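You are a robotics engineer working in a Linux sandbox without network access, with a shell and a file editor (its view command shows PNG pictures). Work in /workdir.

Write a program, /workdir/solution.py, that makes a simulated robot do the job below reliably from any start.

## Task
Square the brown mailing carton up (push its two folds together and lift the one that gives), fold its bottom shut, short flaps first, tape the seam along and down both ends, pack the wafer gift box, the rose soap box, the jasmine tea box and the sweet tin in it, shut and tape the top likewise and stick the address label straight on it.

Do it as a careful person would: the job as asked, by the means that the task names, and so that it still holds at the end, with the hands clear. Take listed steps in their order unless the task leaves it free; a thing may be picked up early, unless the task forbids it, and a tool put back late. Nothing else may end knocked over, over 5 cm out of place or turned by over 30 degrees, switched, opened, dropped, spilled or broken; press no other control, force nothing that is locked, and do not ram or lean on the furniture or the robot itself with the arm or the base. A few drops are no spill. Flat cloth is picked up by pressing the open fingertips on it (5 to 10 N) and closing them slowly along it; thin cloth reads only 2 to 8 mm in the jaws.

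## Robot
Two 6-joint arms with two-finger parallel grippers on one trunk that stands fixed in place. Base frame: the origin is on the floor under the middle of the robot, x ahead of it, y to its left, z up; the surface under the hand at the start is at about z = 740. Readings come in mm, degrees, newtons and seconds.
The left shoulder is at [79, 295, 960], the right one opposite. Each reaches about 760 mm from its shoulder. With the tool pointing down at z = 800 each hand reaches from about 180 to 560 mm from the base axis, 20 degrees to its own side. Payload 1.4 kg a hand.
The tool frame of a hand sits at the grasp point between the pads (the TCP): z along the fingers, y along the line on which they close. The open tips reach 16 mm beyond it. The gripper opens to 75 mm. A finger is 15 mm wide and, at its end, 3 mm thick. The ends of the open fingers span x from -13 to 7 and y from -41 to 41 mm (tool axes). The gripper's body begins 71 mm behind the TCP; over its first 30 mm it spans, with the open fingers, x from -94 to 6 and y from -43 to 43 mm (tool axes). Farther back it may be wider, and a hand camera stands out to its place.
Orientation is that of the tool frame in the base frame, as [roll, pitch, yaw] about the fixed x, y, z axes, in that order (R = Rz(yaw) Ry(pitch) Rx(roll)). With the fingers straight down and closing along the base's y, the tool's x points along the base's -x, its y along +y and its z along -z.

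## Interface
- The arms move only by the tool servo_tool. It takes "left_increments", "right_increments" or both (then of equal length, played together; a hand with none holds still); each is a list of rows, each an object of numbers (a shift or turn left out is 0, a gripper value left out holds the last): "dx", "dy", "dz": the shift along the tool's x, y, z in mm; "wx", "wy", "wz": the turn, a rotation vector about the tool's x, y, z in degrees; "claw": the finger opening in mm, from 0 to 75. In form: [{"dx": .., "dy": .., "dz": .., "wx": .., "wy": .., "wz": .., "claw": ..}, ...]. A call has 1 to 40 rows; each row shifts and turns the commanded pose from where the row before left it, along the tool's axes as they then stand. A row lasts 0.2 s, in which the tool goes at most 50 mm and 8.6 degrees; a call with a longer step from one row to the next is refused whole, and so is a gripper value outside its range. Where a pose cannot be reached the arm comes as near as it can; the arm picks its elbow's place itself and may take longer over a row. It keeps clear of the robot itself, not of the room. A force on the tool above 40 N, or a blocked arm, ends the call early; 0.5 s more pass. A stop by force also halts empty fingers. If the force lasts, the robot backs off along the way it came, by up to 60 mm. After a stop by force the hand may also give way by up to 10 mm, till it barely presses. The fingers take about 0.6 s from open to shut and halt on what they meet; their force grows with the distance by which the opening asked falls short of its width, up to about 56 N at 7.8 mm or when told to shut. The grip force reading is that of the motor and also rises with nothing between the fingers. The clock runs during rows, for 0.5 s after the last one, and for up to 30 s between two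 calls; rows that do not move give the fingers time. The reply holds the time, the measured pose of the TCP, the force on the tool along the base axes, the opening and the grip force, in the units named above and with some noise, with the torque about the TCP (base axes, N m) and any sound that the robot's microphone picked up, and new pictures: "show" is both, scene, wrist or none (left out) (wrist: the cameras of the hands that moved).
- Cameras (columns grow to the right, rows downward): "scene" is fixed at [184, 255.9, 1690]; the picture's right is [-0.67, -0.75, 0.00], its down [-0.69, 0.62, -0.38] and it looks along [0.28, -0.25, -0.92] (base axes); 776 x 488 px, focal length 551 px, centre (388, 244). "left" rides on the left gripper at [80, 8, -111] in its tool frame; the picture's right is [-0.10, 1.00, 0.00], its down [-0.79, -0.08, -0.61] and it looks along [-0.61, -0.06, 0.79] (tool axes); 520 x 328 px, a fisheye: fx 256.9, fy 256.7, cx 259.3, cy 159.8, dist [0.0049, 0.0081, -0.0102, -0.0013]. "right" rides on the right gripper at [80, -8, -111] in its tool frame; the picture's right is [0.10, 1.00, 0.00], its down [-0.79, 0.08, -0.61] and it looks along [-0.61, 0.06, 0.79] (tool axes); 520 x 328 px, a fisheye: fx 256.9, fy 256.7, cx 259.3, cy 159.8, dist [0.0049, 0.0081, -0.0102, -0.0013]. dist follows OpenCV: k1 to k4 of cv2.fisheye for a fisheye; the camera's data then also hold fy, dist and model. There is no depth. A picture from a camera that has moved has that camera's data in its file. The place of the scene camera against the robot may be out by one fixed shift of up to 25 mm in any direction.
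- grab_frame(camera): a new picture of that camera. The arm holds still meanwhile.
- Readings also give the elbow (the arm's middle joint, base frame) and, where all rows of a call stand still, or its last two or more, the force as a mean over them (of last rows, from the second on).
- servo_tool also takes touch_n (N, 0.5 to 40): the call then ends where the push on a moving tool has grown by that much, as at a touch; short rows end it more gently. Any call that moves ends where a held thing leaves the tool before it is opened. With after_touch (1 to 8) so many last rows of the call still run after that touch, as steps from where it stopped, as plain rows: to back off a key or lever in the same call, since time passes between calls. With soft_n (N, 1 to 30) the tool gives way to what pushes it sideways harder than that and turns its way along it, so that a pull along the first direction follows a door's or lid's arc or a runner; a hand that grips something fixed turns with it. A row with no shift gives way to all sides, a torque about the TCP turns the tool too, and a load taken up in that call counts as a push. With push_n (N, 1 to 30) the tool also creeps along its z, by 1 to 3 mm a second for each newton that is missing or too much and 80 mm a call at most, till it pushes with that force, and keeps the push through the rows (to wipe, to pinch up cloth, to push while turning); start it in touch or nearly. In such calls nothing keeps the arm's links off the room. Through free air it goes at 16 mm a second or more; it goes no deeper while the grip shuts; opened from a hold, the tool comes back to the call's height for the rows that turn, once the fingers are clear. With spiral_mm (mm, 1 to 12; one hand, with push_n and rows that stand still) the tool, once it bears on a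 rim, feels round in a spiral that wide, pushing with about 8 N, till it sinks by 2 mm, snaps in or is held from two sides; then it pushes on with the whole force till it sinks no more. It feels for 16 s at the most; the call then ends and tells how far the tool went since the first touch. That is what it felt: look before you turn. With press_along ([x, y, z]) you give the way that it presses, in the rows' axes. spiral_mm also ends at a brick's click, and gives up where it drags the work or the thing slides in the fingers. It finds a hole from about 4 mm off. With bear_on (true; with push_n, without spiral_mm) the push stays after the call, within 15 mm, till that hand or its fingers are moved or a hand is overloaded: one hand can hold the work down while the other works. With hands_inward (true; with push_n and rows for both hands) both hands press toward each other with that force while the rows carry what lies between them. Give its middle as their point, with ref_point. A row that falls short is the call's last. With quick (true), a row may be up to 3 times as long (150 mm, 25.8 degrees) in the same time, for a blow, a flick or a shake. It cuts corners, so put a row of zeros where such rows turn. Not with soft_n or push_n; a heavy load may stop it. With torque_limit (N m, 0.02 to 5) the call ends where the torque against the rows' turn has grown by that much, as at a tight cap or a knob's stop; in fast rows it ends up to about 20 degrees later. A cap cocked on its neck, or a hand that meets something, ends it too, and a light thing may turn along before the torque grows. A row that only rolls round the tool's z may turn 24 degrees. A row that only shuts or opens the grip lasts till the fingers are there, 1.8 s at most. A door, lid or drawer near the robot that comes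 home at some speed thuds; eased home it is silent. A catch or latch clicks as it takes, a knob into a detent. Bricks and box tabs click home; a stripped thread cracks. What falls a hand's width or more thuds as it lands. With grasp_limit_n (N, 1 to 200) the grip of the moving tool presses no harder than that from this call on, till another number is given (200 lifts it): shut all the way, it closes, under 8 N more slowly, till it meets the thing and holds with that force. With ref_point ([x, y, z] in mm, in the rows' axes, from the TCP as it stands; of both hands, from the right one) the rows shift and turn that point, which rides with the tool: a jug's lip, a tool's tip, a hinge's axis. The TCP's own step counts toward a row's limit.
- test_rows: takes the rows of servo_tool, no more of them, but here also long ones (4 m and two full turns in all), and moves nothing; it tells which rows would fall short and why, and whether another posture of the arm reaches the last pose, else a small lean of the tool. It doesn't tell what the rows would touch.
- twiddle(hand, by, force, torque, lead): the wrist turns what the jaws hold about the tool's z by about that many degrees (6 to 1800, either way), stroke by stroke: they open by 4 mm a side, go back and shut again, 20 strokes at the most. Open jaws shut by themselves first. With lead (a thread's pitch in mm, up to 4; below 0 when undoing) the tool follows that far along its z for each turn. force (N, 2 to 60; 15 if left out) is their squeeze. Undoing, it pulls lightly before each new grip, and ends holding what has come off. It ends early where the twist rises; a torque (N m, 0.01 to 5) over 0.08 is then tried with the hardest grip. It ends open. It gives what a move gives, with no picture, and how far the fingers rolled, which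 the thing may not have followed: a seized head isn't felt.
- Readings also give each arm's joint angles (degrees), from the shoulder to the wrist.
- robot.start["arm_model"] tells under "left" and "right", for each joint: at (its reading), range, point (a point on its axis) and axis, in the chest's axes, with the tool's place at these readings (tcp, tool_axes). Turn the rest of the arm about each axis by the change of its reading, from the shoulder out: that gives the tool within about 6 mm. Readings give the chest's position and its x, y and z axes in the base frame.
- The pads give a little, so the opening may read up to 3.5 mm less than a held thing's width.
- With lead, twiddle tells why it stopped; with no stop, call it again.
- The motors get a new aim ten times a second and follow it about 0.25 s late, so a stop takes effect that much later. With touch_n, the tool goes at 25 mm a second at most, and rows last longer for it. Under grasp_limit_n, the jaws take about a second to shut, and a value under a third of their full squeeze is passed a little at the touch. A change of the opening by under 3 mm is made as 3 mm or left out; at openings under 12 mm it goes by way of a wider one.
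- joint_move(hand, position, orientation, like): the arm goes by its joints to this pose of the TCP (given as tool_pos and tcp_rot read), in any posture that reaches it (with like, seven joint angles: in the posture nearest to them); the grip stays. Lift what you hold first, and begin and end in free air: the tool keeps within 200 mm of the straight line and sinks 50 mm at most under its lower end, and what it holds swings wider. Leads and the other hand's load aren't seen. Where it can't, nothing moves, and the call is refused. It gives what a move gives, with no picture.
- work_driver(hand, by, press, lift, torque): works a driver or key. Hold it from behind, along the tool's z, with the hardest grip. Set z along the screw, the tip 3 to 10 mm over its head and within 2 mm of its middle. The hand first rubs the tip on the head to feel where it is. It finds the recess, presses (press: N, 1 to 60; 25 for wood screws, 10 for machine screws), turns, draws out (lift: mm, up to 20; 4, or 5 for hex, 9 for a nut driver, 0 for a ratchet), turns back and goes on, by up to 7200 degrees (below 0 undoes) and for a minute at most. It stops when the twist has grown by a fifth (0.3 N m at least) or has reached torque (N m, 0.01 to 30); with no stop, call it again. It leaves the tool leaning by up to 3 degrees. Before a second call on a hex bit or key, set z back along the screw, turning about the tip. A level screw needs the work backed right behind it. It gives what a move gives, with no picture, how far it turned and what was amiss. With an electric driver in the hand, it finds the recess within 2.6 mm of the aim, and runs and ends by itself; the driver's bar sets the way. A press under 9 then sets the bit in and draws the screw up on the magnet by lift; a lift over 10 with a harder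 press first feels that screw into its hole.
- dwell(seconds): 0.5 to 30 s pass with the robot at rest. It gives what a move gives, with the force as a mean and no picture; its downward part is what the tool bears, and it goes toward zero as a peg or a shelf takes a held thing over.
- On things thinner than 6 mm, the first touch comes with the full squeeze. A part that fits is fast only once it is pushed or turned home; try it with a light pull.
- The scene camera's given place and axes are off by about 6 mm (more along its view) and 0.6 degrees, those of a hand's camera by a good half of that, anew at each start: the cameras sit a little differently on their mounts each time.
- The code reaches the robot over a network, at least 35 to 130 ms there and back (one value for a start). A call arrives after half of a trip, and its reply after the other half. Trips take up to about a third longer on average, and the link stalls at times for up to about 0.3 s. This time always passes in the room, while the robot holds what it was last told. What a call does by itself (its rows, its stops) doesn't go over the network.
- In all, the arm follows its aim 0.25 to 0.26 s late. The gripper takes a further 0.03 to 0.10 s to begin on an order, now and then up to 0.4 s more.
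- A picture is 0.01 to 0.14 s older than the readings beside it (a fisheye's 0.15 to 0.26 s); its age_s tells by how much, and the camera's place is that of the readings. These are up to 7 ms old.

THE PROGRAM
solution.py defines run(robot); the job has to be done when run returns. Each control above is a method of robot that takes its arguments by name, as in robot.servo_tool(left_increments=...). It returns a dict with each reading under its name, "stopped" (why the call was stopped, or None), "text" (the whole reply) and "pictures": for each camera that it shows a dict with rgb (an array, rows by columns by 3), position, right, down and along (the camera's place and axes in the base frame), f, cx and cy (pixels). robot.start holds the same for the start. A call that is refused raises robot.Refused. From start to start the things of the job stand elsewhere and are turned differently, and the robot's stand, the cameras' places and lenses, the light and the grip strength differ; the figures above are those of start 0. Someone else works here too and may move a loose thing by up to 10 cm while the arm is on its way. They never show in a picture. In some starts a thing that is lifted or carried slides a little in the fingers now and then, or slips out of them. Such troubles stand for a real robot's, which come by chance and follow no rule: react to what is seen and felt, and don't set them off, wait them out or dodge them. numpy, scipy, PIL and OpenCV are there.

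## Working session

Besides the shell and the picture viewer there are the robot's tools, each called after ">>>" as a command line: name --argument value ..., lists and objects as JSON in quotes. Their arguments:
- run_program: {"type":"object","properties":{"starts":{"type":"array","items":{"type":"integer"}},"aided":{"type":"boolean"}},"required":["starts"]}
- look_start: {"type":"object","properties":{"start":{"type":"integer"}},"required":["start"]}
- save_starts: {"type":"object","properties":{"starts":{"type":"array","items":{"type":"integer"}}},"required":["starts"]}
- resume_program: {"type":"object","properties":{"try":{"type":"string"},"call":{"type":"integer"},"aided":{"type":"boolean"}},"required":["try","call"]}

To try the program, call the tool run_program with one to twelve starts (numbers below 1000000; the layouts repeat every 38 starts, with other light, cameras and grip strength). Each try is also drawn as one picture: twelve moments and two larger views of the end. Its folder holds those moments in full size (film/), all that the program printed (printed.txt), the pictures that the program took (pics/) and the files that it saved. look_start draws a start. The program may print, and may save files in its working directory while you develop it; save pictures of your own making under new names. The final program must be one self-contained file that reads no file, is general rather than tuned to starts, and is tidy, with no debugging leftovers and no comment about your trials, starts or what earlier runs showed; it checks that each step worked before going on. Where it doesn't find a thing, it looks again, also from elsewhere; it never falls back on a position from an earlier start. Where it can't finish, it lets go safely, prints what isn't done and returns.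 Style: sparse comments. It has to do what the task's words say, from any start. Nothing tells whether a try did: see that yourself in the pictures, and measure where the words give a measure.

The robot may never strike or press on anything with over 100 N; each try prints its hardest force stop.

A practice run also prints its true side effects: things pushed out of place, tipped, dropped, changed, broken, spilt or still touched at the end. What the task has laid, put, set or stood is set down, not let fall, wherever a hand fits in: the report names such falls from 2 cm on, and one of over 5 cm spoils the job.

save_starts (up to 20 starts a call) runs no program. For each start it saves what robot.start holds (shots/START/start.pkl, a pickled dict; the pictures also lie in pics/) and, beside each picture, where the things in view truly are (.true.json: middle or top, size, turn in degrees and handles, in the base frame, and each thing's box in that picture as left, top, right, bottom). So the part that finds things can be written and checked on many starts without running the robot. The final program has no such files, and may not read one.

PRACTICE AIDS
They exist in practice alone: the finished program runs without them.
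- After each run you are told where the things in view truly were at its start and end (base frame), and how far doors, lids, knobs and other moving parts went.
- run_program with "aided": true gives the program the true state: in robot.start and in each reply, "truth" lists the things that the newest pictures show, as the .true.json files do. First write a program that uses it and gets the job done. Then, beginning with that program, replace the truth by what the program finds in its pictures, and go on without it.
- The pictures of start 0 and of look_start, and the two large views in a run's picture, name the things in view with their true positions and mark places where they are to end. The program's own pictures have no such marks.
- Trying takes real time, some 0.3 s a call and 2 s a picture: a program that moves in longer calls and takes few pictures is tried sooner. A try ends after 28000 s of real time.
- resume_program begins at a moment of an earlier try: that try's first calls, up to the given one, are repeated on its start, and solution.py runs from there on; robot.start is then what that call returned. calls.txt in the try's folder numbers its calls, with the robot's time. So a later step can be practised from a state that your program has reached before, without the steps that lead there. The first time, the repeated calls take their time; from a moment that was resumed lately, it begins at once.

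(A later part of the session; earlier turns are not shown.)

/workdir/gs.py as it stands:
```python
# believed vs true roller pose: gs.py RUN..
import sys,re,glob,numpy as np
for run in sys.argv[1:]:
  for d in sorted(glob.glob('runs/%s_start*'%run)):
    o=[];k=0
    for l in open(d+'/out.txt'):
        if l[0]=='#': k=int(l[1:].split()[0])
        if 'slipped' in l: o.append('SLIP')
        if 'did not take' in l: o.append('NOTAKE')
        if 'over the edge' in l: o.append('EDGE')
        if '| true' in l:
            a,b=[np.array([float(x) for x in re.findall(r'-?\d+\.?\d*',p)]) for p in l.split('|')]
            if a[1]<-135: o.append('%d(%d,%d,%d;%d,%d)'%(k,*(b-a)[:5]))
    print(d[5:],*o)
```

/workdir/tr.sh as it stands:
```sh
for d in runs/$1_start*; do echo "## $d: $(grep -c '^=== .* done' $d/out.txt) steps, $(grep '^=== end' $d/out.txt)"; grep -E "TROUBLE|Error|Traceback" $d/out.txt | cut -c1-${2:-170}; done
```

>>> run_program --starts '[5779,171,184,111,3854,269,190,191,192,198]' --aided true

```text
start 5779: the program ran to its end; ended at 1473 s after 951 calls; force stops 1, the hardest at 40 N; side effects: none; picture: runs/093_start5779/film.png
truly, at the start (base frame, mm): brown mailing carton middle [300.0, -162.0, 742.0], turned -137.0 degrees; wafer gift box middle [483.0, 93.0, 757.0], turned -33.0 degrees; brown mailing carton inside top [270.0, -129.0, 818.0], turned -137.0 degrees; rose soap box middle [651.0, -125.0, 755.0], turned -125.0 degrees; jasmine tea box middle [475.0, -54.0, 759.0], turned 59.0 degrees; sweet tin middle [542.0, -131.0, 757.0], turned 173.0 degrees; address label middle [289.0, 137.0, 815.0], turned -119.0 degrees; label feeder middle [312.0, 125.0, 777.0], turned -119.0 degrees; brown mailing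 carton left bottom flap middle [265.0, -79.0, 748.0], turned to 0.0 degrees (shut 90.0, open 0.0); brown mailing carton front bottom flap middle [240.0, -96.0, 742.0], turned to 0.0 degrees (shut 90.0, open 0.0); brown mailing carton front top flap middle [360.0, -227.0, 742.0], turned to 0.0 degrees (shut 90.0, open 0.0); brown mailing carton left top flap middle [380.0, -204.0, 748.0], turned to 0.0 degrees (shut 90.0, open 0.0); brown mailing carton back top flap middle [250.0, -329.0, 751.0], turned to 0.0 degrees (shut 90.0, open 0.0); brown mailing carton left wall middle [322.0, -141.0, 748.0], turned to 2.0 degrees (shut 90.0, open 0.0); brown mailing carton back wall middle [190.0, -263.0, 751.0], turned to 178.0 degrees (shut 90.0, open 0.0); brown mailing carton back bottom flap middle [129.0, -198.0, 751.0], turned to 0.0 degrees (shut 90.0, open 0.0)
truly, at the end (base frame, mm): brown mailing carton middle [314.0, -158.0, 792.0], turned 117.0 degrees; address label middle [367.0, -129.0, 845.0], turned -151.0 degrees; brown mailing carton left top flap middle [412.0, -183.0, 839.0], turned to 90.0 degrees (shut 90.0, open 0.0); carton leaflet middle [569.0, -411.0, 873.0], turned -116.0 degrees; brown mailing carton left wall middle [431.0, -217.0, 792.0], turned to 88.9 degrees (shut 90.0, open 0.0); red tape gun middle [63.0, -524.0, 769.0], turned -22.0 degrees; brown mailing carton front top flap middle [348.0, -141.0, 843.0], turned to 90.3 degrees (shut 90.0, open 0.0); label feeder middle [312.0, 125.0, 777.0], turned -119.0 degrees; brown mailing carton back top flap middle [415.0, -103.0, 843.0], turned to 90.2 degrees (shut 90.0, open 0.0); brown mailing carton right top flap middle [351.0, -61.0, 839.0], turned to 90.0 degrees (shut 90.0,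 open 0.0); brown mailing carton back wall middle [449.0, -86.0, 792.0], turned to 91.1 degrees (shut 90.0, open 0.0); brown mailing carton right wall middle [333.0, -27.0, 792.0], turned to 88.9 degrees (shut 90.0, open 0.0)
truly, parts that move: brown mailing carton left bottom flap turns from 90 (shut) to 0 (open) degrees: 0 at the start, -0.3 to 144 on the way, 89.7 at the end; brown mailing carton front bottom flap turns from 90 (shut) to 0 (open) degrees: 0 at the start, -1.4 to 90.3 on the way, 90 at the end; brown mailing carton front top flap turns from 90 (shut) to 0 (open) degrees: 0 at the start, 0 to 90.3 on the way, 90.3 at the end; brown mailing carton left top flap turns from 90 (shut) to 0 (open) degrees: 0 at the start, -0.7 to 134.3 on the way, 90 at the end; brown mailing carton back top flap turns from 90 (shut) to 0 (open) degrees: 0 at the start, -19.6 to 90.3 on the way, 90.2 at the end; brown mailing carton left wall turns from 90 (shut) to 0 (open) degrees: 2 at the start, 2 to 135 on the way, 88.9 at the end; brown mailing carton back wall turns from 90 (shut) to 0 (open) degrees: 178 at the start, 45 to 178 on the way, 91.1 at the end; brown mailing carton back bottom flap turns from 90 (shut) to 0 (open) degrees: 0 at the start, -18.5 to 90.3 on the way, 90.2 at the end

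start 171: the program ran to its end; ended at 1251 s after 756 calls; force stops 0; side effects: none; picture: runs/093_start171/film.png
truly, at the start (base frame, mm): brown mailing carton middle [372.0, -19.0, 742.0], turned -78.0 degrees; wafer gift box middle [557.0, 242.0, 757.0], turned -109.0 degrees; brown mailing carton inside top [328.0, -29.0, 818.0], turned -78.0 degrees; rose soap box middle [641.0, -75.0, 755.0], turned 91.0 degrees; jasmine tea box middle [625.0, 68.0, 759.0], turned -172.0 degrees; sweet tin middle [599.0, -232.0, 757.0], turned 71.0 degrees; address label middle [388.0, 233.0, 815.0], turned -82.0 degrees; brown mailing carton back bottom flap middle [317.0, -185.0, 751.0], turned to 0.0 degrees (shut 90.0, open 0.0); brown mailing carton back wall middle [404.0, -166.0, 751.0], turned to 178.0 degrees (shut 90.0, open 0.0); brown mailing carton right bottom flap middle [327.0, -213.0, 744.0], turned to -0.0 degrees (shut 90.0, open 0.0); brown mailing carton front bottom flap middle [285.0, -38.0, 742.0], turned to 0.0 degrees (shut 90.0, open 0.0); brown mailing carton left bottom flap middle [283.0, -8.0, 748.0], turned to 0.0 degrees (shut 90.0, open 0.0); brown mailing carton right wall middle [410.0, -196.0, 744.0], turned to 2.0 degrees (shut 90.0, open 0.0); brown mailing carton left wall middle [366.0, 10.0, 748.0], turned to 2.0 degrees (shut 90.0, open 0.0); brown mailing carton back top flap middle [491.0, -147.0, 751.0], turned to 0.0 degrees (shut 90.0, open 0.0); brown mailing carton right top flap middle [493.0, -177.0, 744.0], turned to -0.0 degrees (shut 90.0, open 0.0)
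truly, at the end (base frame, mm): brown mailing carton middle [340.0, -92.0, 792.0], turned 117.0 degrees; address label middle [389.0, -66.0, 845.0], turned -153.0 degrees; label feeder middle [414.0, 236.0, 777.0], turned -82.0 degrees; red tape gun middle [511.0, -461.0, 769.0], turned 13.0 degrees; brown mailing carton left top flap middle [438.0, -118.0, 839.0], turned to 90.0 degrees (shut 90.0, open 0.0); brown mailing carton left wall middle [456.0, -151.0, 792.0], turned to 88.9 degrees (shut 90.0, open 0.0); brown mailing carton front top flap middle [374.0, -75.0, 843.0], turned to 90.3 degrees (shut 90.0, open 0.0); brown mailing carton right wall middle [360.0, 39.0, 792.0], turned to 88.9 degrees (shut 90.0, open 0.0); brown mailing carton back top flap middle [442.0, -38.0, 843.0], turned to 90.2 degrees (shut 90.0, open 0.0); brown mailing carton right top flap middle [378.0, 6.0, 839.0], turned to 90.0 degrees (shut 90.0, open 0.0)
truly, parts that move: brown mailing carton back bottom flap turns from 90 (shut) to 0 (open) degrees: 0 at the start, -19.6 to 90.3 on the way, 90 at the end; brown mailing carton back wall turns from 90 (shut) to 0 (open) degrees: 178 at the start, 45 to 178 on the way, 91.1 at the end; brown mailing carton right bottom flap turns from 90 (shut) to 0 (open) degrees: -0 at the start, -0.2 to 146.5 on the way, 89.7 at the end; brown mailing carton front bottom flap turns from 90 (shut) to 0 (open) degrees: 0 at the start, -1 to 90.3 on the way, 90 at the end; brown mailing carton left bottom flap turns from 90 (shut) to 0 (open) degrees: 0 at the start, 0 to 144.4 on the way, 89.7 at the end; brown mailing carton right wall turns from 90 (shut) to 0 (open) degrees: 2 at the start, 2 to 135 on the way, 88.9 at the end; brown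 mailing carton left wall turns from 90 (shut) to 0 (open) degrees: 2 at the start, 2 to 135 on the way, 88.9 at the end; brown mailing carton back top flap turns from 90 (shut) to 0 (open) degrees: 0 at the start, -19 to 90.3 on the way, 90.2 at the end

start 184: the program ran to its end; ended at 1142 s after 705 calls; force stops 0; side effects: none; picture: runs/093_start184/film.png
truly, at the start (base frame, mm): brown mailing carton middle [395.0, 62.0, 742.0], turned -90.0 degrees; wafer gift box middle [616.0, 277.0, 757.0], turned -63.0 degrees; brown mailing carton inside top [350.0, 62.0, 818.0], turned -90.0 degrees; rose soap box middle [606.0, 22.0, 755.0], turned -172.0 degrees; jasmine tea box middle [590.0, -148.0, 759.0], turned 50.0 degrees; sweet tin middle [579.0, -304.0, 757.0], turned -100.0 degrees; address label middle [353.0, 292.0, 815.0], turned -86.0 degrees; red tape gun middle [431.0, -402.0, 769.0], turned -4.0 degrees; label feeder middle [379.0, 294.0, 777.0], turned -86.0 degrees; brown mailing carton right bottom flap middle [311.0, -118.0, 744.0], turned to -0.0 degrees (shut 90.0, open 0.0); brown mailing carton right wall middle [396.0, -118.0, 744.0], turned to 2.0 degrees (shut 90.0, open 0.0)
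truly, at the end (base frame, mm): brown mailing carton middle [339.0, -86.0, 792.0], turned 116.0 degrees; address label middle [391.0, -58.0, 845.0], turned -152.0 degrees; label feeder middle [379.0, 294.0, 777.0], turned -86.0 degrees; red tape gun middle [441.0, -391.0, 769.0], turned -1.0 degrees; brown mailing carton left wall middle [454.0, -148.0, 792.0], turned to 88.9 degrees (shut 90.0, open 0.0); brown mailing carton left top flap middle [437.0, -114.0, 839.0], turned to 90.0 degrees (shut 90.0, open 0.0); brown mailing carton front top flap middle [373.0, -69.0, 843.0], turned to 90.3 degrees (shut 90.0, open 0.0); brown mailing carton right wall middle [361.0, 45.0, 792.0], turned to 88.9 degrees (shut 90.0, open 0.0); brown mailing carton back top flap middle [442.0, -33.0, 843.0], turned to 90.2 degrees (shut 90.0, open 0.0); brown mailing carton right top flap middle [378.0, 11.0, 839.0], turned to 90.0 degrees (shut 90.0, open 0.0)
truly, parts that move: brown mailing carton right bottom flap turns from 90 (shut) to 0 (open) degrees: -0 at the start, -0 to 146.8 on the way, 89.7 at the end; brown mailing carton right wall turns from 90 (shut) to 0 (open) degrees: 2 at the start, 2 to 135 on the way, 88.9 at the end; brown mailing carton back bottom flap turns from 90 (shut) to 0 (open) degrees: 0 at the start, -19.9 to 90.3 on the way, 90 at the end; brown mailing carton left bottom flap turns from 90 (shut) to 0 (open) degrees: 0 at the start, -0.4 to 144.2 on the way, 89.7 at the end; brown mailing carton front bottom flap turns from 90 (shut) to 0 (open) degrees: 0 at the start, 0 to 90.3 on the way, 90 at the end; brown mailing carton back wall turns from 90 (shut) to 0 (open) degrees: 178 at the start, 45 to 178 on the way, 91.1 at the end; brown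 mailing carton left wall turns from 90 (shut) to 0 (open) degrees: 2 at the start, 2 to 135 on the way, 88.9 at the end; brown mailing carton left top flap turns from 90 (shut) to 0 (open) degrees: 0 at the start, -0.9 to 134.3 on the way, 90 at the end

start 111: the program ran to its end; ended at 1253 s after 721 calls; force stops 0; side effects: none; picture: runs/093_start111/film.png
truly, at the start (base frame, mm): brown mailing carton middle [428.0, -4.0, 742.0], turned -94.0 degrees; wafer gift box middle [528.0, 251.0, 757.0], turned 78.0 degrees; brown mailing carton inside top [383.0, 0.0, 818.0], turned -94.0 degrees; rose soap box middle [658.0, -63.0, 755.0], turned 145.0 degrees; jasmine tea box middle [656.0, 37.0, 759.0], turned -59.0 degrees; sweet tin middle [623.0, -199.0, 757.0], turned 97.0 degrees; address label middle [377.0, 256.0, 815.0], turned -94.0 degrees; brown mailing carton back bottom flap middle [328.0, -146.0, 751.0], turned to 0.0 degrees (shut 90.0, open 0.0); brown mailing carton back wall middle [416.0, -153.0, 751.0], turned to 178.0 degrees (shut 90.0, open 0.0); brown mailing carton back top flap middle [505.0, -160.0, 751.0], turned to 0.0 degrees (shut 90.0, open 0.0); brown mailing carton front bottom flap middle [339.0, 3.0, 742.0], turned to 0.0 degrees (shut 90.0, open 0.0); brown mailing carton left bottom flap middle [345.0, 33.0, 748.0], turned to 0.0 degrees (shut 90.0, open 0.0); brown mailing carton left wall middle [430.0, 27.0, 748.0], turned to 2.0 degrees (shut 90.0, open 0.0); brown mailing carton front top flap middle [516.0, -10.0, 742.0], turned to 0.0 degrees (shut 90.0, open 0.0); red tape gun middle [411.0, -414.0, 769.0], turned 6.0 degrees; brown mailing carton left top flap middle [515.0, 20.0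, 748.0], turned to 0.0 degrees (shut 90.0, open 0.0)
truly, at the end (base frame, mm): brown mailing carton middle [344.0, -92.0, 792.0], turned 117.0 degrees; address label middle [396.0, -68.0, 845.0], turned -152.0 degrees; red tape gun middle [406.0, -425.0, 769.0], turned 1.0 degrees; label feeder middle [403.0, 254.0, 777.0], turned -94.0 degrees; brown mailing carton left top flap middle [442.0, -117.0, 839.0], turned to 90.0 degrees (shut 90.0, open 0.0); brown mailing carton left wall middle [460.0, -151.0, 792.0], turned to 88.9 degrees (shut 90.0, open 0.0); brown mailing carton front top flap middle [378.0, -74.0, 843.0], turned to 90.3 degrees (shut 90.0, open 0.0); brown mailing carton right wall middle [363.0, 40.0, 792.0], turned to 88.9 degrees (shut 90.0, open 0.0); brown mailing carton back top flap middle [445.0, -37.0, 843.0], turned to 90.2 degrees (shut 90.0, open 0.0); brown mailing carton right top flap middle [381.0, 6.0, 839.0], turned to 90.0 degrees (shut 90.0, open 0.0)
truly, parts that move: brown mailing carton back bottom flap turns from 90 (shut) to 0 (open) degrees: 0 at the start, -19.2 to 90.3 on the way, 90 at the end; brown mailing carton back wall turns from 90 (shut) to 0 (open) degrees: 178 at the start, 45 to 178 on the way, 91.1 at the end; brown mailing carton back top flap turns from 90 (shut) to 0 (open) degrees: 0 at the start, -18.5 to 90.3 on the way, 90.2 at the end; brown mailing carton front bottom flap turns from 90 (shut) to 0 (open) degrees: 0 at the start, 0 to 90.3 on the way, 90 at the end; brown mailing carton left bottom flap turns from 90 (shut) to 0 (open) degrees: 0 at the start, 0 to 144.5 on the way, 89.7 at the end; brown mailing carton left wall turns from 90 (shut) to 0 (open) degrees: 2 at the start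, 2 to 135 on the way, 88.9 at the end; brown mailing carton front top flap turns from 90 (shut) to 0 (open) degrees: 0 at the start, 0 to 90.3 on the way, 90.3 at the end; brown mailing carton left top flap turns from 90 (shut) to 0 (open) degrees: 0 at the start, -0.2 to 134.4 on the way, 90 at the end

start 3854: the program ran to its end; ended at 1189 s after 718 calls; force stops 0; side effects: none; picture: runs/093_start3854/film.png
truly, at the start (base frame, mm): brown mailing carton middle [399.0, -41.0, 742.0], turned -84.0 degrees; wafer gift box middle [482.0, 168.0, 757.0], turned -56.0 degrees; brown mailing carton inside top [355.0, -46.0, 818.0], turned -84.0 degrees; rose soap box middle [600.0, -61.0, 755.0], turned 13.0 degrees; jasmine tea box middle [589.0, 115.0, 759.0], turned 99.0 degrees; sweet tin middle [617.0, -152.0, 757.0], turned -59.0 degrees; address label middle [284.0, 263.0, 815.0], turned -92.0 degrees; label feeder middle [310.0, 262.0, 777.0], turned -92.0 degrees; brown mailing carton left bottom flap middle [311.0, -21.0, 748.0], turned to 0.0 degrees (shut 90.0, open 0.0); brown mailing carton back bottom flap middle [327.0, -200.0, 751.0], turned to 0.0 degrees (shut 90.0, open 0.0); brown mailing carton left wall middle [396.0, -11.0, 748.0], turned to 2.0 degrees (shut 90.0, open 0.0); brown mailing carton front bottom flap middle [311.0, -51.0, 742.0], turned to 0.0 degrees (shut 90.0, open 0.0); brown mailing carton back wall middle [416.0, -190.0, 751.0], turned to 178.0 degrees (shut 90.0, open 0.0); brown mailing carton left top flap middle [480.0, -2.0, 748.0], turned to 0.0 degrees (shut 90.0, open 0.0); brown mailing carton front top flap middle [487.0, -31.0, 742.0], turned to 0.0 degrees (shut 90.0, open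 0.0); brown mailing carton back top flap middle [504.0, -180.0, 751.0], turned to 0.0 degrees (shut 90.0, open 0.0)
truly, at the end (base frame, mm): brown mailing carton middle [337.0, -82.0, 792.0], turned 115.0 degrees; address label middle [386.0, -56.0, 845.0], turned -154.0 degrees; label feeder middle [310.0, 262.0, 777.0], turned -92.0 degrees; red tape gun middle [475.0, -423.0, 769.0], turned 18.0 degrees; brown mailing carton left wall middle [452.0, -145.0, 792.0], turned to 89.1 degrees (shut 90.0, open 0.0); brown mailing carton left top flap middle [435.0, -110.0, 839.0], turned to 90.0 degrees (shut 90.0, open 0.0); brown mailing carton front top flap middle [372.0, -66.0, 843.0], turned to 90.3 degrees (shut 90.0, open 0.0); brown mailing carton right wall middle [361.0, 48.0, 792.0], turned to 89.1 degrees (shut 90.0, open 0.0); yellow t-shirt middle [554.0, 679.0, 762.0], its own corners (two of the hem, then the upper outer ends) [[505.0, 654.0, 743.0], [558.0, 685.0, 742.0], [589.0, 619.0, 741.0], [505.0, 792.0, 741.0]], the middle of its top edge [598.0, 716.0, 742.0], 22% lying open; brown mailing carton right top flap middle [377.0, 14.0, 839.0], turned to 90.0 degrees (shut 90.0, open 0.0); brown mailing carton back top flap middle [441.0, -30.0, 843.0], turned to 90.2 degrees (shut 90.0, open 0.0)
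truly, parts that move: brown mailing carton left bottom flap turns from 90 (shut) to 0 (open) degrees: 0 at the start, 0 to 144.4 on the way, 89.7 at the end; brown mailing carton back bottom flap turns from 90 (shut) to 0 (open) degrees: 0 at the start, -19.3 to 90.3 on the way, 90 at the end; brown mailing carton left wall turns from 90 (shut) to 0 (open) degrees: 2 at the start, 2 to 135 on the way, 89.1 at the end; brown mailing carton front bottom flap turns from 90 (shut) to 0 (open) degrees: 0 at the start, 0 to 90.3 on the way, 90 at the end; brown mailing carton back wall turns from 90 (shut) to 0 (open) degrees: 178 at the start, 45 to 178 on the way, 90.9 at the end; brown mailing carton left top flap turns from 90 (shut) to 0 (open) degrees: 0 at the start, -0.5 to 134.3 on the way, 90 at the end; brown mailing carton front top flap turns from 90 (shut) to 0 (open) degrees: 0 at the start, 0 to 90.3 on the way, 90.3 at the end; brown mailing carton back top flap turns from 90 (shut) to 0 (open) degrees: 0 at the start, -16.4 to 90.3 on the way, 90.2 at the end

start 269: the program ran to its end; ended at 1434 s after 863 calls; force stops 0; side effects: none; picture: runs/093_start269/film.png
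truly, at the start (base frame, mm): wafer gift box middle [483.0, 93.0, 757.0], turned -33.0 degrees; brown mailing carton inside top [270.0, -129.0, 818.0], turned -137.0 degrees; rose soap box middle [651.0, -125.0, 755.0], turned -125.0 degrees; jasmine tea box middle [475.0, -54.0, 759.0], turned 59.0 degrees; sweet tin middle [542.0, -131.0, 757.0], turned 173.0 degrees; address label middle [289.0, 137.0, 815.0], turned -119.0 degrees; label feeder middle [312.0, 125.0, 777.0], turned -119.0 degrees; brown mailing carton left top flap middle [380.0, -204.0, 748.0], turned to 0.0 degrees (shut 90.0, open 0.0); brown mailing carton front top flap middle [360.0, -227.0, 742.0], turned to 0.0 degrees (shut 90.0, open 0.0); brown mailing carton left wall middle [322.0, -141.0, 748.0], turned to 2.0 degrees (shut 90.0, open 0.0); brown mailing carton left bottom flap middle [265.0, -79.0, 748.0], turned to 0.0 degrees (shut 90.0, open 0.0); brown mailing carton back top flap middle [250.0, -329.0, 751.0], turned to 0.0 degrees (shut 90.0, open 0.0); brown mailing carton back wall middle [190.0, -263.0, 751.0], turned to 178.0 degrees (shut 90.0, open 0.0); brown mailing carton front bottom flap middle [240.0, -96.0, 742.0], turned to 0.0 degrees (shut 90.0, open 0.0); brown mailing carton back bottom flap middle [129.0, -198.0, 751.0], turned to 0.0 degrees (shut 90.0, open 0.0); carton leaflet middle [569.0, -411.0, 873.0], turned -116.0 degrees
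truly, at the end (base frame, mm): brown mailing carton middle [313.0, -161.0, 792.0], turned 118.0 degrees; address label middle [363.0, -134.0, 845.0], turned -150.0 degrees; brown mailing carton left top flap middle [412.0, -184.0, 839.0], turned to 90.0 degrees (shut 90.0, open 0.0); brown mailing carton left wall middle [431.0, -217.0, 792.0], turned to 88.9 degrees (shut 90.0, open 0.0); carton leaflet middle [572.0, -412.0, 873.0], turned -115.0 degrees; red tape gun middle [78.0, -549.0, 769.0], turned -15.0 degrees; brown mailing carton front top flap middle [346.0, -142.0, 843.0], turned to 90.3 degrees (shut 90.0, open 0.0); label feeder middle [312.0, 125.0, 777.0], turned -119.0 degrees; brown mailing carton back top flap middle [413.0, -104.0, 843.0], turned to 90.2 degrees (shut 90.0, open 0.0); brown mailing carton right top flap middle [348.0, -62.0, 839.0], turned to 90.0 degrees (shut 90.0, open 0.0); brown mailing carton back wall middle [447.0, -85.0, 792.0], turned to 91.1 degrees (shut 90.0, open 0.0); brown mailing carton right wall middle [329.0, -29.0, 792.0], turned to 88.9 degrees (shut 90.0, open 0.0)
truly, parts that move: brown mailing carton left top flap turns from 90 (shut) to 0 (open) degrees: 0 at the start, -0.1 to 134.3 on the way, 90 at the end; brown mailing carton front top flap turns from 90 (shut) to 0 (open) degrees: 0 at the start, 0 to 90.3 on the way, 90.3 at the end; brown mailing carton left wall turns from 90 (shut) to 0 (open) degrees: 2 at the start, 2 to 135 on the way, 88.9 at the end; brown mailing carton left bottom flap turns from 90 (shut) to 0 (open) degrees: 0 at the start, -0.1 to 144.5 on the way, 89.9 at the end; brown mailing carton back top flap turns from 90 (shut) to 0 (open) degrees: 0 at the start, -20.1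 to 90.3 on the way, 90.2 at the end; brown mailing carton back wall turns from 90 (shut) to 0 (open) degrees: 178 at the start, 45 to 178 on the way, 91.1 at the end; brown mailing carton front bottom flap turns from 90 (shut) to 0 (open) degrees: 0 at the start, -0.4 to 90.3 on the way, 90.2 at the end; brown mailing carton back bottom flap turns from 90 (shut) to 0 (open) degrees: 0 at the start, -20.3 to 90.3 on the way, 90 at the end

start 190: the program ran to its end; ended at 1349 s after 761 calls; force stops 0; side effects: pc gun on the floor; picture: runs/093_start190/film.png
truly, at the start (base frame, mm): brown mailing carton middle [385.0, 2.0, 742.0], turned -107.0 degrees; wafer gift box middle [612.0, 263.0, 757.0], turned 159.0 degrees; brown mailing carton inside top [342.0, 15.0, 818.0], turned -107.0 degrees; rose soap box middle [601.0, -78.0, 755.0], turned -165.0 degrees; jasmine tea box middle [581.0, 135.0, 759.0], turned 31.0 degrees; sweet tin middle [616.0, 22.0, 757.0], turned 54.0 degrees; address label middle [376.0, 350.0, 815.0], turned -86.0 degrees; label feeder middle [402.0, 352.0, 777.0], turned -86.0 degrees; brown mailing carton back bottom flap middle [255.0, -115.0, 751.0], turned to 0.0 degrees (shut 90.0, open 0.0); brown mailing carton back wall middle [340.0, -141.0, 751.0], turned to 178.0 degrees (shut 90.0, open 0.0); brown mailing carton front bottom flap middle [300.0, 28.0, 742.0], turned to 0.0 degrees (shut 90.0, open 0.0); brown mailing carton left bottom flap middle [312.0, 56.0, 748.0], turned to 0.0 degrees (shut 90.0, open 0.0); brown mailing carton back top flap middle [425.0, -167.0, 751.0], turned to 0.0 degrees (shut 90.0, open 0.0); brown mailing carton left wall middle [394.0, 31.0, 748.0], turned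 to 2.0 degrees (shut 90.0, open 0.0); brown mailing carton front top flap middle [470.0, -24.0, 742.0], turned to 0.0 degrees (shut 90.0, open 0.0); brown mailing carton left top flap middle [475.0, 6.0, 748.0], turned to 0.0 degrees (shut 90.0, open 0.0)
truly, at the end (base frame, mm): brown mailing carton middle [331.0, -54.0, 792.0], turned 106.0 degrees; address label middle [376.0, 350.0, 815.0], turned -86.0 degrees
truly, parts that move: brown mailing carton back bottom flap turns from 90 (shut) to 0 (open) degrees: 0 at the start, -18.9 to 90.3 on the way, 90 at the end; brown mailing carton back wall turns from 90 (shut) to 0 (open) degrees: 178 at the start, 45 to 178 on the way, 91.1 at the end; brown mailing carton front bottom flap turns from 90 (shut) to 0 (open) degrees: 0 at the start, -2 to 90.3 on the way, 90 at the end; brown mailing carton left bottom flap turns from 90 (shut) to 0 (open) degrees: 0 at the start, -0.3 to 145.1 on the way, 89.7 at the end; brown mailing carton back top flap turns from 90 (shut) to 0 (open) degrees: 0 at the start, -19 to 90.3 on the way, 90.3 at the end; brown mailing carton left wall turns from 90 (shut) to 0 (open) degrees: 2 at the start, 2 to 135 on the way, 88.9 at the end; brown mailing carton front top flap turns from 90 (shut) to 0 (open) degrees: 0 at the start, 0 to 90.3 on the way, 90.3 at the end; brown mailing carton left top flap turns from 90 (shut) to 0 (open) degrees: 0 at the start, -0.9 to 134.3 on the way, 90 at the end

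start 191: the program ran to its end; ended at 1231 s after 720 calls; force stops 0; side effects: none; picture: runs/093_start191/film.png
truly, at the start (base frame, mm): wafer gift box middle [701.0, 30.0, 757.0], turned 104.0 degrees; brown mailing carton inside top [339.0, -12.0, 818.0], turned -111.0 degrees; rose soap box middle [572.0, -183.0, 755.0], turned 32.0 degrees; jasmine tea box middle [589.0, -70.0, 759.0], turned -159.0 degrees; sweet tin middle [511.0, -354.0, 757.0], turned 105.0 degrees; address label middle [353.0, 199.0, 815.0], turned -104.0 degrees; label feeder middle [378.0, 193.0, 777.0], turned -104.0 degrees; brown mailing carton back wall middle [327.0, -168.0, 751.0], turned to 178.0 degrees (shut 90.0, open 0.0); brown mailing carton back top flap middle [409.0, -200.0, 751.0], turned to 0.0 degrees (shut 90.0, open 0.0); brown mailing carton left bottom flap middle [313.0, 30.0, 748.0], turned to 0.0 degrees (shut 90.0, open 0.0); brown mailing carton back bottom flap middle [244.0, -136.0, 751.0], turned to 0.0 degrees (shut 90.0, open 0.0); brown mailing carton front bottom flap middle [298.0, 4.0, 742.0], turned to 0.0 degrees (shut 90.0, open 0.0); brown mailing carton left wall middle [392.0, 0.0, 748.0], turned to 2.0 degrees (shut 90.0, open 0.0); brown mailing carton front top flap middle [464.0, -61.0, 742.0], turned to 0.0 degrees (shut 90.0, open 0.0); brown mailing carton left top flap middle [471.0, -31.0, 748.0], turned to 0.0 degrees (shut 90.0, open 0.0); red tape gun middle [367.0, -545.0, 769.0], turned -6.0 degrees
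truly, at the end (base frame, mm): brown mailing carton middle [342.0, -86.0, 792.0], turned 115.0 degrees; address label middle [390.0, -54.0, 845.0], turned -155.0 degrees; red tape gun middle [371.0, -527.0, 769.0], turned -11.0 degrees; label feeder middle [378.0, 193.0, 777.0], turned -104.0 degrees; brown mailing carton left top flap middle [440.0, -115.0, 839.0], turned to 90.0 degrees (shut 90.0, open 0.0); brown mailing carton left wall middle [456.0, -149.0, 792.0], turned to 88.9 degrees (shut 90.0, open 0.0); brown mailing carton front top flap middle [377.0, -70.0, 843.0], turned to 90.3 degrees (shut 90.0, open 0.0); brown mailing carton right wall middle [366.0, 44.0, 792.0], turned to 89.0 degrees (shut 90.0, open 0.0); brown mailing carton right top flap middle [382.0, 10.0, 839.0], turned to 90.0 degrees (shut 90.0, open 0.0); brown mailing carton back top flap middle [445.0, -35.0, 843.0], turned to 90.2 degrees (shut 90.0, open 0.0)
truly, parts that move: brown mailing carton back wall turns from 90 (shut) to 0 (open) degrees: 178 at the start, 45 to 178 on the way, 91 at the end; brown mailing carton back top flap turns from 90 (shut) to 0 (open) degrees: 0 at the start, -19 to 90.3 on the way, 90.2 at the end; brown mailing carton left bottom flap turns from 90 (shut) to 0 (open) degrees: 0 at the start, -0.3 to 144.3 on the way, 89.7 at the end; brown mailing carton back bottom flap turns from 90 (shut) to 0 (open) degrees: 0 at the start, -16.2 to 90.3 on the way, 90.2 at the end; brown mailing carton front bottom flap turns from 90 (shut) to 0 (open) degrees: 0 at the start, -1.2 to 90.3 on the way, 90 at the end; brown mailing carton left wall turns from 90 (shut) to 0 (open) degrees: 2 at the start, 2 to 135 on the way, 88.9 at the end; brown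 mailing carton front top flap turns from 90 (shut) to 0 (open) degrees: 0 at the start, 0 to 90.3 on the way, 90.3 at the end; brown mailing carton left top flap turns from 90 (shut) to 0 (open) degrees: 0 at the start, -0.7 to 134.3 on the way, 90 at the end

start 192: the program ran to its end; ended at 1120 s after 661 calls; force stops 0; side effects: none; picture: runs/093_start192/film.png
truly, at the start (base frame, mm): brown mailing carton middle [361.0, 17.0, 742.0], turned -87.0 degrees; wafer gift box middle [474.0, 209.0, 757.0], turned -13.0 degrees; brown mailing carton inside top [317.0, 14.0, 818.0], turned -87.0 degrees; rose soap box middle [538.0, -20.0, 755.0], turned -85.0 degrees; jasmine tea box middle [597.0, 94.0, 759.0], turned 45.0 degrees; sweet tin middle [561.0, -122.0, 757.0], turned -114.0 degrees; address label middle [279.0, 268.0, 815.0], turned -87.0 degrees; label feeder middle [305.0, 269.0, 777.0], turned -87.0 degrees; brown mailing carton back bottom flap middle [280.0, -137.0, 751.0], turned to 0.0 degrees (shut 90.0, open 0.0); brown mailing carton left wall middle [360.0, 47.0, 748.0], turned to 2.0 degrees (shut 90.0, open 0.0); brown mailing carton left top flap middle [444.0, 51.0, 748.0], turned to 0.0 degrees (shut 90.0, open 0.0); brown mailing carton front bottom flap middle [272.0, 12.0, 742.0], turned to 0.0 degrees (shut 90.0, open 0.0); brown mailing carton back wall middle [368.0, -133.0, 751.0], turned to 178.0 degrees (shut 90.0, open 0.0); brown mailing carton left bottom flap middle [275.0, 43.0, 748.0], turned to 0.0 degrees (shut 90.0, open 0.0); brown mailing carton front top flap middle [450.0, 21.0, 742.0], turned to 0.0 degrees (shut 90.0, open 0.0); brown mailing carton back top flap middle [457.0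, -129.0, 751.0], turned to 0.0 degrees (shut 90.0, open 0.0)
truly, at the end (base frame, mm): brown mailing carton middle [340.0, -83.0, 792.0], turned 115.0 degrees; address label middle [388.0, -48.0, 845.0], turned -155.0 degrees; red tape gun middle [406.0, -388.0, 769.0], turned 13.0 degrees; label feeder middle [304.0, 269.0, 777.0], turned -87.0 degrees; brown mailing carton left top flap middle [437.0, -111.0, 839.0], turned to 90.0 degrees (shut 90.0, open 0.0); brown mailing carton left wall middle [454.0, -146.0, 792.0], turned to 88.9 degrees (shut 90.0, open 0.0); brown mailing carton front top flap middle [374.0, -67.0, 843.0], turned to 90.3 degrees (shut 90.0, open 0.0); yellow t-shirt middle [509.0, 700.0, 762.0], its own corners (two of the hem, then the upper outer ends) [[461.0, 674.0, 743.0], [513.0, 706.0, 742.0], [545.0, 639.0, 741.0], [460.0, 812.0, 741.0]], the middle of its top edge [553.0, 737.0, 742.0], 22% lying open; brown mailing carton right wall middle [363.0, 47.0, 792.0], turned to 88.9 degrees (shut 90.0, open 0.0); brown mailing carton back top flap middle [443.0, -31.0, 843.0], turned to 90.2 degrees (shut 90.0, open 0.0); brown mailing carton right top flap middle [379.0, 13.0, 839.0], turned to 90.0 degrees (shut 90.0, open 0.0)
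truly, parts that move: brown mailing carton back bottom flap turns from 90 (shut) to 0 (open) degrees: 0 at the start, -19.4 to 90.3 on the way, 90.1 at the end; brown mailing carton left wall turns from 90 (shut) to 0 (open) degrees: 2 at the start, 2 to 135 on the way, 88.9 at the end; brown mailing carton left top flap turns from 90 (shut) to 0 (open) degrees: 0 at the start, -1.1 to 134.2 on the way, 90 at the end; brown mailing carton front bottom flap turns from 90 (shut) to 0 (open) degrees: 0 at the start, 0 to 90.3 on the way, 90 at the end; brown mailing carton back wall turns from 90 (shut) to 0 (open) degrees: 178 at the start, 45 to 178 on the way, 91.1 at the end; brown mailing carton left bottom flap turns from 90 (shut) to 0 (open) degrees: 0 at the start, 0 to 144.6 on the way, 89.8 at the end; brown mailing carton front top flap turns from 90 (shut) to 0 (open) degrees: 0 at the start, 0 to 90.3 on the way, 90.3 at the end; brown mailing carton back top flap turns from 90 (shut) to 0 (open) degrees: 0 at the start, -17 to 90.3 on the way, 90.2 at the end

start 198: the program ran to its end; ended at 1214 s after 696 calls; force stops 0; side effects: none; picture: runs/093_start198/film.png
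truly, at the start (base frame, mm): brown mailing carton middle [346.0, 66.0, 742.0], turned -102.0 degrees; wafer gift box middle [562.0, 222.0, 757.0], turned 35.0 degrees; brown mailing carton inside top [303.0, 75.0, 818.0], turned -102.0 degrees; rose soap box middle [528.0, -236.0, 755.0], turned -178.0 degrees; jasmine tea box middle [536.0, -5.0, 759.0], turned -138.0 degrees; sweet tin middle [594.0, -145.0, 757.0], turned 17.0 degrees; address label middle [372.0, 271.0, 815.0], turned -82.0 degrees; label feeder middle [398.0, 275.0, 777.0], turned -82.0 degrees; brown mailing carton left bottom flap middle [270.0, 113.0, 748.0], turned to 0.0 degrees (shut 90.0, open 0.0); brown mailing carton left wall middle [353.0, 95.0, 748.0], turned to 2.0 degrees (shut 90.0, open 0.0); red tape gun middle [347.0, -395.0, 769.0], turned -12.0 degrees; brown mailing carton front bottom flap middle [259.0, 84.0, 742.0], turned to 0.0 degrees (shut 90.0, open 0.0); brown mailing carton left top flap middle [436.0, 77.0, 748.0], turned to 0.0 degrees (shut 90.0, open 0.0); brown mailing carton front top flap middle [433.0, 47.0, 742.0], turned to 0.0 degrees (shut 90.0, open 0.0); brown mailing carton back bottom flap middle [228.0, -62.0, 751.0], turned to 0.0 degrees (shut 90.0, open 0.0); brown mailing carton back wall middle [315.0, -81.0, 751.0], turned to 178.0 degrees (shut 90.0, open 0.0)
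truly, at the end (base frame, mm): brown mailing carton middle [343.0, -89.0, 792.0], turned 117.0 degrees; address label middle [393.0, -59.0, 845.0], turned -152.0 degrees; red tape gun middle [337.0, -386.0, 769.0], turned -15.0 degrees; label feeder middle [398.0, 275.0, 777.0], turned -82.0 degrees; brown mailing carton left top flap middle [441.0, -114.0, 839.0], turned to 90.0 degrees (shut 90.0, open 0.0); brown mailing carton left wall middle [459.0, -148.0, 792.0], turned to 88.9 degrees (shut 90.0, open 0.0); brown mailing carton front top flap middle [377.0, -72.0, 843.0], turned to 90.3 degrees (shut 90.0, open 0.0); brown mailing carton right wall middle [362.0, 42.0, 792.0], turned to 88.9 degrees (shut 90.0, open 0.0); brown mailing carton back top flap middle [445.0, -34.0, 843.0], turned to 90.2 degrees (shut 90.0, open 0.0); brown mailing carton right top flap middle [380.0, 9.0, 839.0], turned to 90.0 degrees (shut 90.0, open 0.0)
truly, parts that move: brown mailing carton left bottom flap turns from 90 (shut) to 0 (open) degrees: 0 at the start, 0 to 144.2 on the way, 89.7 at the end; brown mailing carton left wall turns from 90 (shut) to 0 (open) degrees: 2 at the start, 2 to 135 on the way, 88.9 at the end; brown mailing carton front bottom flap turns from 90 (shut) to 0 (open) degrees: 0 at the start, 0 to 90.3 on the way, 90 at the end; brown mailing carton left top flap turns from 90 (shut) to 0 (open) degrees: 0 at the start, -0.2 to 134.3 on the way, 90 at the end; brown mailing carton front top flap turns from 90 (shut) to 0 (open) degrees: 0 at the start, 0 to 90.3 on the way, 90.3 at the end; brown mailing carton back bottom flap turns from 90 (shut) to 0 (open) degrees: 0 at the start, -19.1 to 90.3 on the way, 90 at the end; brown mailing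 carton back wall turns from 90 (shut) to 0 (open) degrees: 178 at the start, 45 to 178 on the way, 91.1 at the end; brown mailing carton back top flap turns from 90 (shut) to 0 (open) degrees: 0 at the start, -18.3 to 90.3 on the way, 90.2 at the end
```

```bash
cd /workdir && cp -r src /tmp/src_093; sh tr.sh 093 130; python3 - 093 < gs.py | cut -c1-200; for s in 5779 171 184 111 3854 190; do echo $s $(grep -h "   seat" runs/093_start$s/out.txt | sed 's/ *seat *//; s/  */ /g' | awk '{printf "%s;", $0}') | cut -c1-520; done
```

```text
## runs/093_start111: 16 steps, === end at call 721
## runs/093_start171: 16 steps, === end at call 756
## runs/093_start184: 16 steps, === end at call 705
=== TROUBLE in pack: the jasmine tea box slipped out of the fingers [pick] at call 398
## runs/093_start190: 12 steps, === end at call 761 (no readings)
=== TROUBLE in make_room: the rose soap box slipped out of the fingers [bring/put/travel] at call 15
=== TROUBLE in seal: the gun slipped out of the fingers [bring/pick] at call 100
=== TROUBLE in pack: the wafer gift box slipped out of the fingers [pick] at call 305
=== TROUBLE in seal: the roller did not get over the edge [tape] at call 687 (no readings)
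=== TROUBLE in seal: the gun slipped out of the fingers [tape/travel] at call 716
=== TROUBLE in seal: the gun slipped out of the fingers [bring/put/travel] at call 733
=== TROUBLE in seal: the gun is not to be seen [bring/look] at call 761 (no readings)
## runs/093_start191: 16 steps, === end at call 720
=== TROUBLE in pack: the wafer gift box slipped out of the fingers [bring/put/settle] at call 279
=== TROUBLE in pack: the rose soap box slipped out of the fingers [bring/pick] at call 329
=== TROUBLE in seal: the gun slipped out of the fingers [tape/take_gun] at call 603
## runs/093_start192: 16 steps, === end at call 661
## runs/093_start198: 16 steps, === end at call 696
=== TROUBLE in pack: the sweet tin slipped out of the fingers [pick] at call 416
## runs/093_start269: 16 steps, === end at call 863
=== TROUBLE in return_gun: the gun slipped out of the fingers [bring/put/travel] at call 817
=== TROUBLE in return_gun: the gun slipped out of the fingers [bring/put/travel] at call 833
## runs/093_start3854: 16 steps, === end at call 718
## runs/093_start5779: 16 steps, === end at call 951
=== TROUBLE in seal: stopped in row 4 (right hand): the force on the tool passed its limit at 40 N (the readings are from after th
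=== TROUBLE in seal: the gun slipped out of the fingers [tape/travel] at call 351
=== TROUBLE in seal: the gun slipped out of the fingers [tack/travel] at call 677
=== TROUBLE in seal: the gun slipped out of the fingers [tack/take_gun] at call 740
093_start111 130(-6,-1,-3;1,-1) 130(-5,0,-3;1,-1) 187(-5,-2,-3;0,0) 187(-4,-2,-3;0,-1) 518(-6,2,-5;1,-1) 518(-18,2,-2;1,2) 554(-10,0,-3;1,0) 554(-11,1,-2;1,0) 622(-8,0,-3;0,0) 622(-8,-1,-3;0,0)
093_start171 145(-6,2,-3;1,-1) 145(-6,2,-3;1,-1) 203(-8,0,0;1,-1) 203(-10,0,-1;1,0) 588(-8,-1,-1;0,-1) 588(-11,-1,-2;0,0) 657(-5,0,-1;1,-1) 657(-7,1,0;1,-1)
093_start184 147(1,1,0;0,-1) 147(1,1,0;0,-1) 202(0,0,-1;0,0) 202(1,0,-1;0,0) SLIP 546(-4,1,-1;0,0) 546(-3,1,0;0,-1) 613(-3,2,0;0,-1) 613(-8,1,-1;0,1)
093_start190 SLIP SLIP 174(-5,0,-1;0,-1) 174(-4,0,-1;0,-1) 230(-6,-2,-1;0,-1) 230(-8,-3,-2;0,0) SLIP 612(-4,-1,0;0,-2) 612(-6,-1,0;0,-1) 679(-6,-2,-1;-1,-1) 679(-7,-1,-1;0,0) EDGE SLIP SLIP
093_start191 151(1,1,0;0,-1) 151(1,1,0;0,-1) 207(0,-1,0;0,-1) 207(0,-1,0;0,-1) SLIP SLIP 539(-4,1,1;0,0) 539(-4,1,1;0,0) SLIP 622(-2,1,0;1,0) 622(-2,1,1;1,0)
093_start192 164(-9,1,0;0,1) 164(-9,0,0;0,1) 222(-7,2,-3;-1,1) 222(-8,2,-3;-1,1) 499(-5,2,0;-1,0) 499(-6,2,0;-1,0) 566(-7,3,-1;-1,0) 566(-8,3,-1;-1,1)
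093_start198 149(0,-1,-1;-1,1) 149(0,-1,-1;-1,1) 204(0,2,0;0,0) 204(0,2,0;0,0) SLIP 535(-3,0,0;0,1) 535(-5,0,-1;0,1) 602(-3,1,0;-1,1) 602(-3,1,0;-1,1)
093_start269 231(-11,5,1;1,1) 231(-9,5,1;1,1) 264(-2,4,1;1,-1) 264(-9,5,0;1,1) 319(-2,2,2;0,-1) 319(-2,2,2;0,-1) 666(-4,5,2;1,-1) 666(-9,5,1;1,1) 733(-2,5,2;1,-1) 733(-3,5,2;1,-1) SLIP SLIP
093_start3854 163(-5,2,-5;0,0) 163(-6,1,-5;0,0) 206(-6,0,-3;0,-1) 206(-5,0,-2;0,-1) 263(-6,1,-2;0,0) 263(-7,1,-1;0,0) 555(-12,1,-3;0,1) 555(-11,2,-3;0,0) 623(-9,2,-1;0,0) 623(-10,1,0;0,0)
093_start5779 296(-4,5,2;1,0) 296(-4,5,2;1,0) SLIP 372(-5,2,2;0,0) 372(-5,2,1;0,0) SLIP SLIP 791(-5,4,0;1,-1) 791(-4,4,1;1,-1) 858(-5,3,3;0,0) 858(-6,3,3;0,0)
5779 [-0.7 -1.1 -2.1] 15 1.0;[-0.6 -0.6 -1.6] 15 1.0;[-0.7 -1. -1.7] 15 1.0;[-1.4 -0.8 -0.6] 15 1.0;[ 0.7 -0.9 -2. ] 15 1.0;[ 0.4 -0.7 -2. ] 15 1.0;[-0.4 -0.8 -2. ] 15 1.0;[-0.9 -0.8 -2.4] 13 0.87;[ 0.6 -0.6 -1.8] 14 0.93;[ 0.2 -0.5 -1.5] 15 1.0;[ 0.4 -0.8 -1.7] 15 1.0;[-0.5 -0.8 -2.8] 13 0.87;[-0.8 -1.1 -2.5] 15 1.0;
171 [ 3.1 -0.1 -2.9] 15 1.07;[ 2.7 -0.9 -2.8] 15 1.0;[ 2.4 -0.6 -2.8] 15 1.0;[ 2.2 -0.3 -4.6] 15 1.0;[ 2. -0.4 -4.1] 15 1.0;[ 1.8 -0.7 -2.8] 15 1.0;[ 1.6 -0.6 5.4] 27 0.82;[ 1.7 -0.4 5.4] 27 0.82;[ 1.4 -0.3 5.4] 26 0.79;[ 2. -0.4 -3.1] 15 1.0;[ 1.3 -0.8 -2.1] 15 1.0;[ 0.9 -0.8 -2.7] 15 1.0;[ 1.1 -0.2 -2.2] 15 1.0;
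184 [-0.6 -0.7 1.6] 28 0.88;[-0.8 -1.1 1.2] 26 0.87;[-0.7 -1. 1.2] 28 0.9;[0.8 0.1 1. ] 27 0.87;[ 1. -0.8 0.7] 27 0.87;[ 0.4 -0.8 1.5] 27 0.84;[-0.2 -0.9 1.5] 30 0.94;[-0.1 -0.8 1.3] 29 0.91;[ 1.2 -0.5 -0.7] 28 0.97;[ 0.6 -0.6 0.9] 28 0.9;
111 [ 4.5 -0.8 -2.6] 15 1.0;[ 4.2 -2. -2.5] 15 1.0;[ 3.9 -1.3 -2.6] 15 1.0;[ 3.8 -1. -2. ] 15 1.0;[ 4.4 -0.6 -2.2] 15 1.0;[ 2.8 -2.5 -3.2] 15 1.0;[ 6.4 -1.1 0.4] 17 0.59;[ 6.5 -1.8 0.4] 23 0.77;[ 4.4 -1.8 -3.4] 15 1.0;[ 4.9 -1.3 -3. ] 15 1.0;[ 5.3 -0.7 -2.2] 15 1.0;[ 5.2 -1.5 -2.4] 14 0.93;
3854 [ 5.8 -0. -0.3] 26 0.84;[ 6. -0.1 0.5] 30 0.97;[ 6. -0.3 0.7] 30 0.94;[ 2.1 -0.4 -0.6] 15 1.0;[ 3.2 -0.1 -0.7] 15 1.0;[ 3.1 0.8 -1.3] 15 1.0;[ 3.7 0.3 -0.9] 15 1.0;[ 3.2 0.2 -1.9] 15 1.0;[ 3.3 -0.3 -1.3] 15 1.0;[ 3.6 0.6 -1.6] 15 1.0;[ 1.9 0.5 -1.6] 15 1.0;[ 2.7 -0.2 -1.5] 15 1.0;
190 [ 0.3 -0.3 0.6] 28 1.0;[-0.7 -1.5 0.7] 28 1.0;[-0.7 -1.3 0.6] 28 1.0;[ 0.8 -0.7 -0.5] 15 1.0;[ 0.7 -1.1 -0. ] 29 1.0;[-0.9 -1.3 0.6] 27 0.9;[ 0.4 -1. -0.4] 15 1.0;[-0.3 -1.3 0.3] 29 1.0;[ 1.2 -0.5 -0.5] 15 1.0;[ 0.7 -1.2 0.2] 29 1.0;[-0.4 -0.6 0.2] 15 1.0;
```

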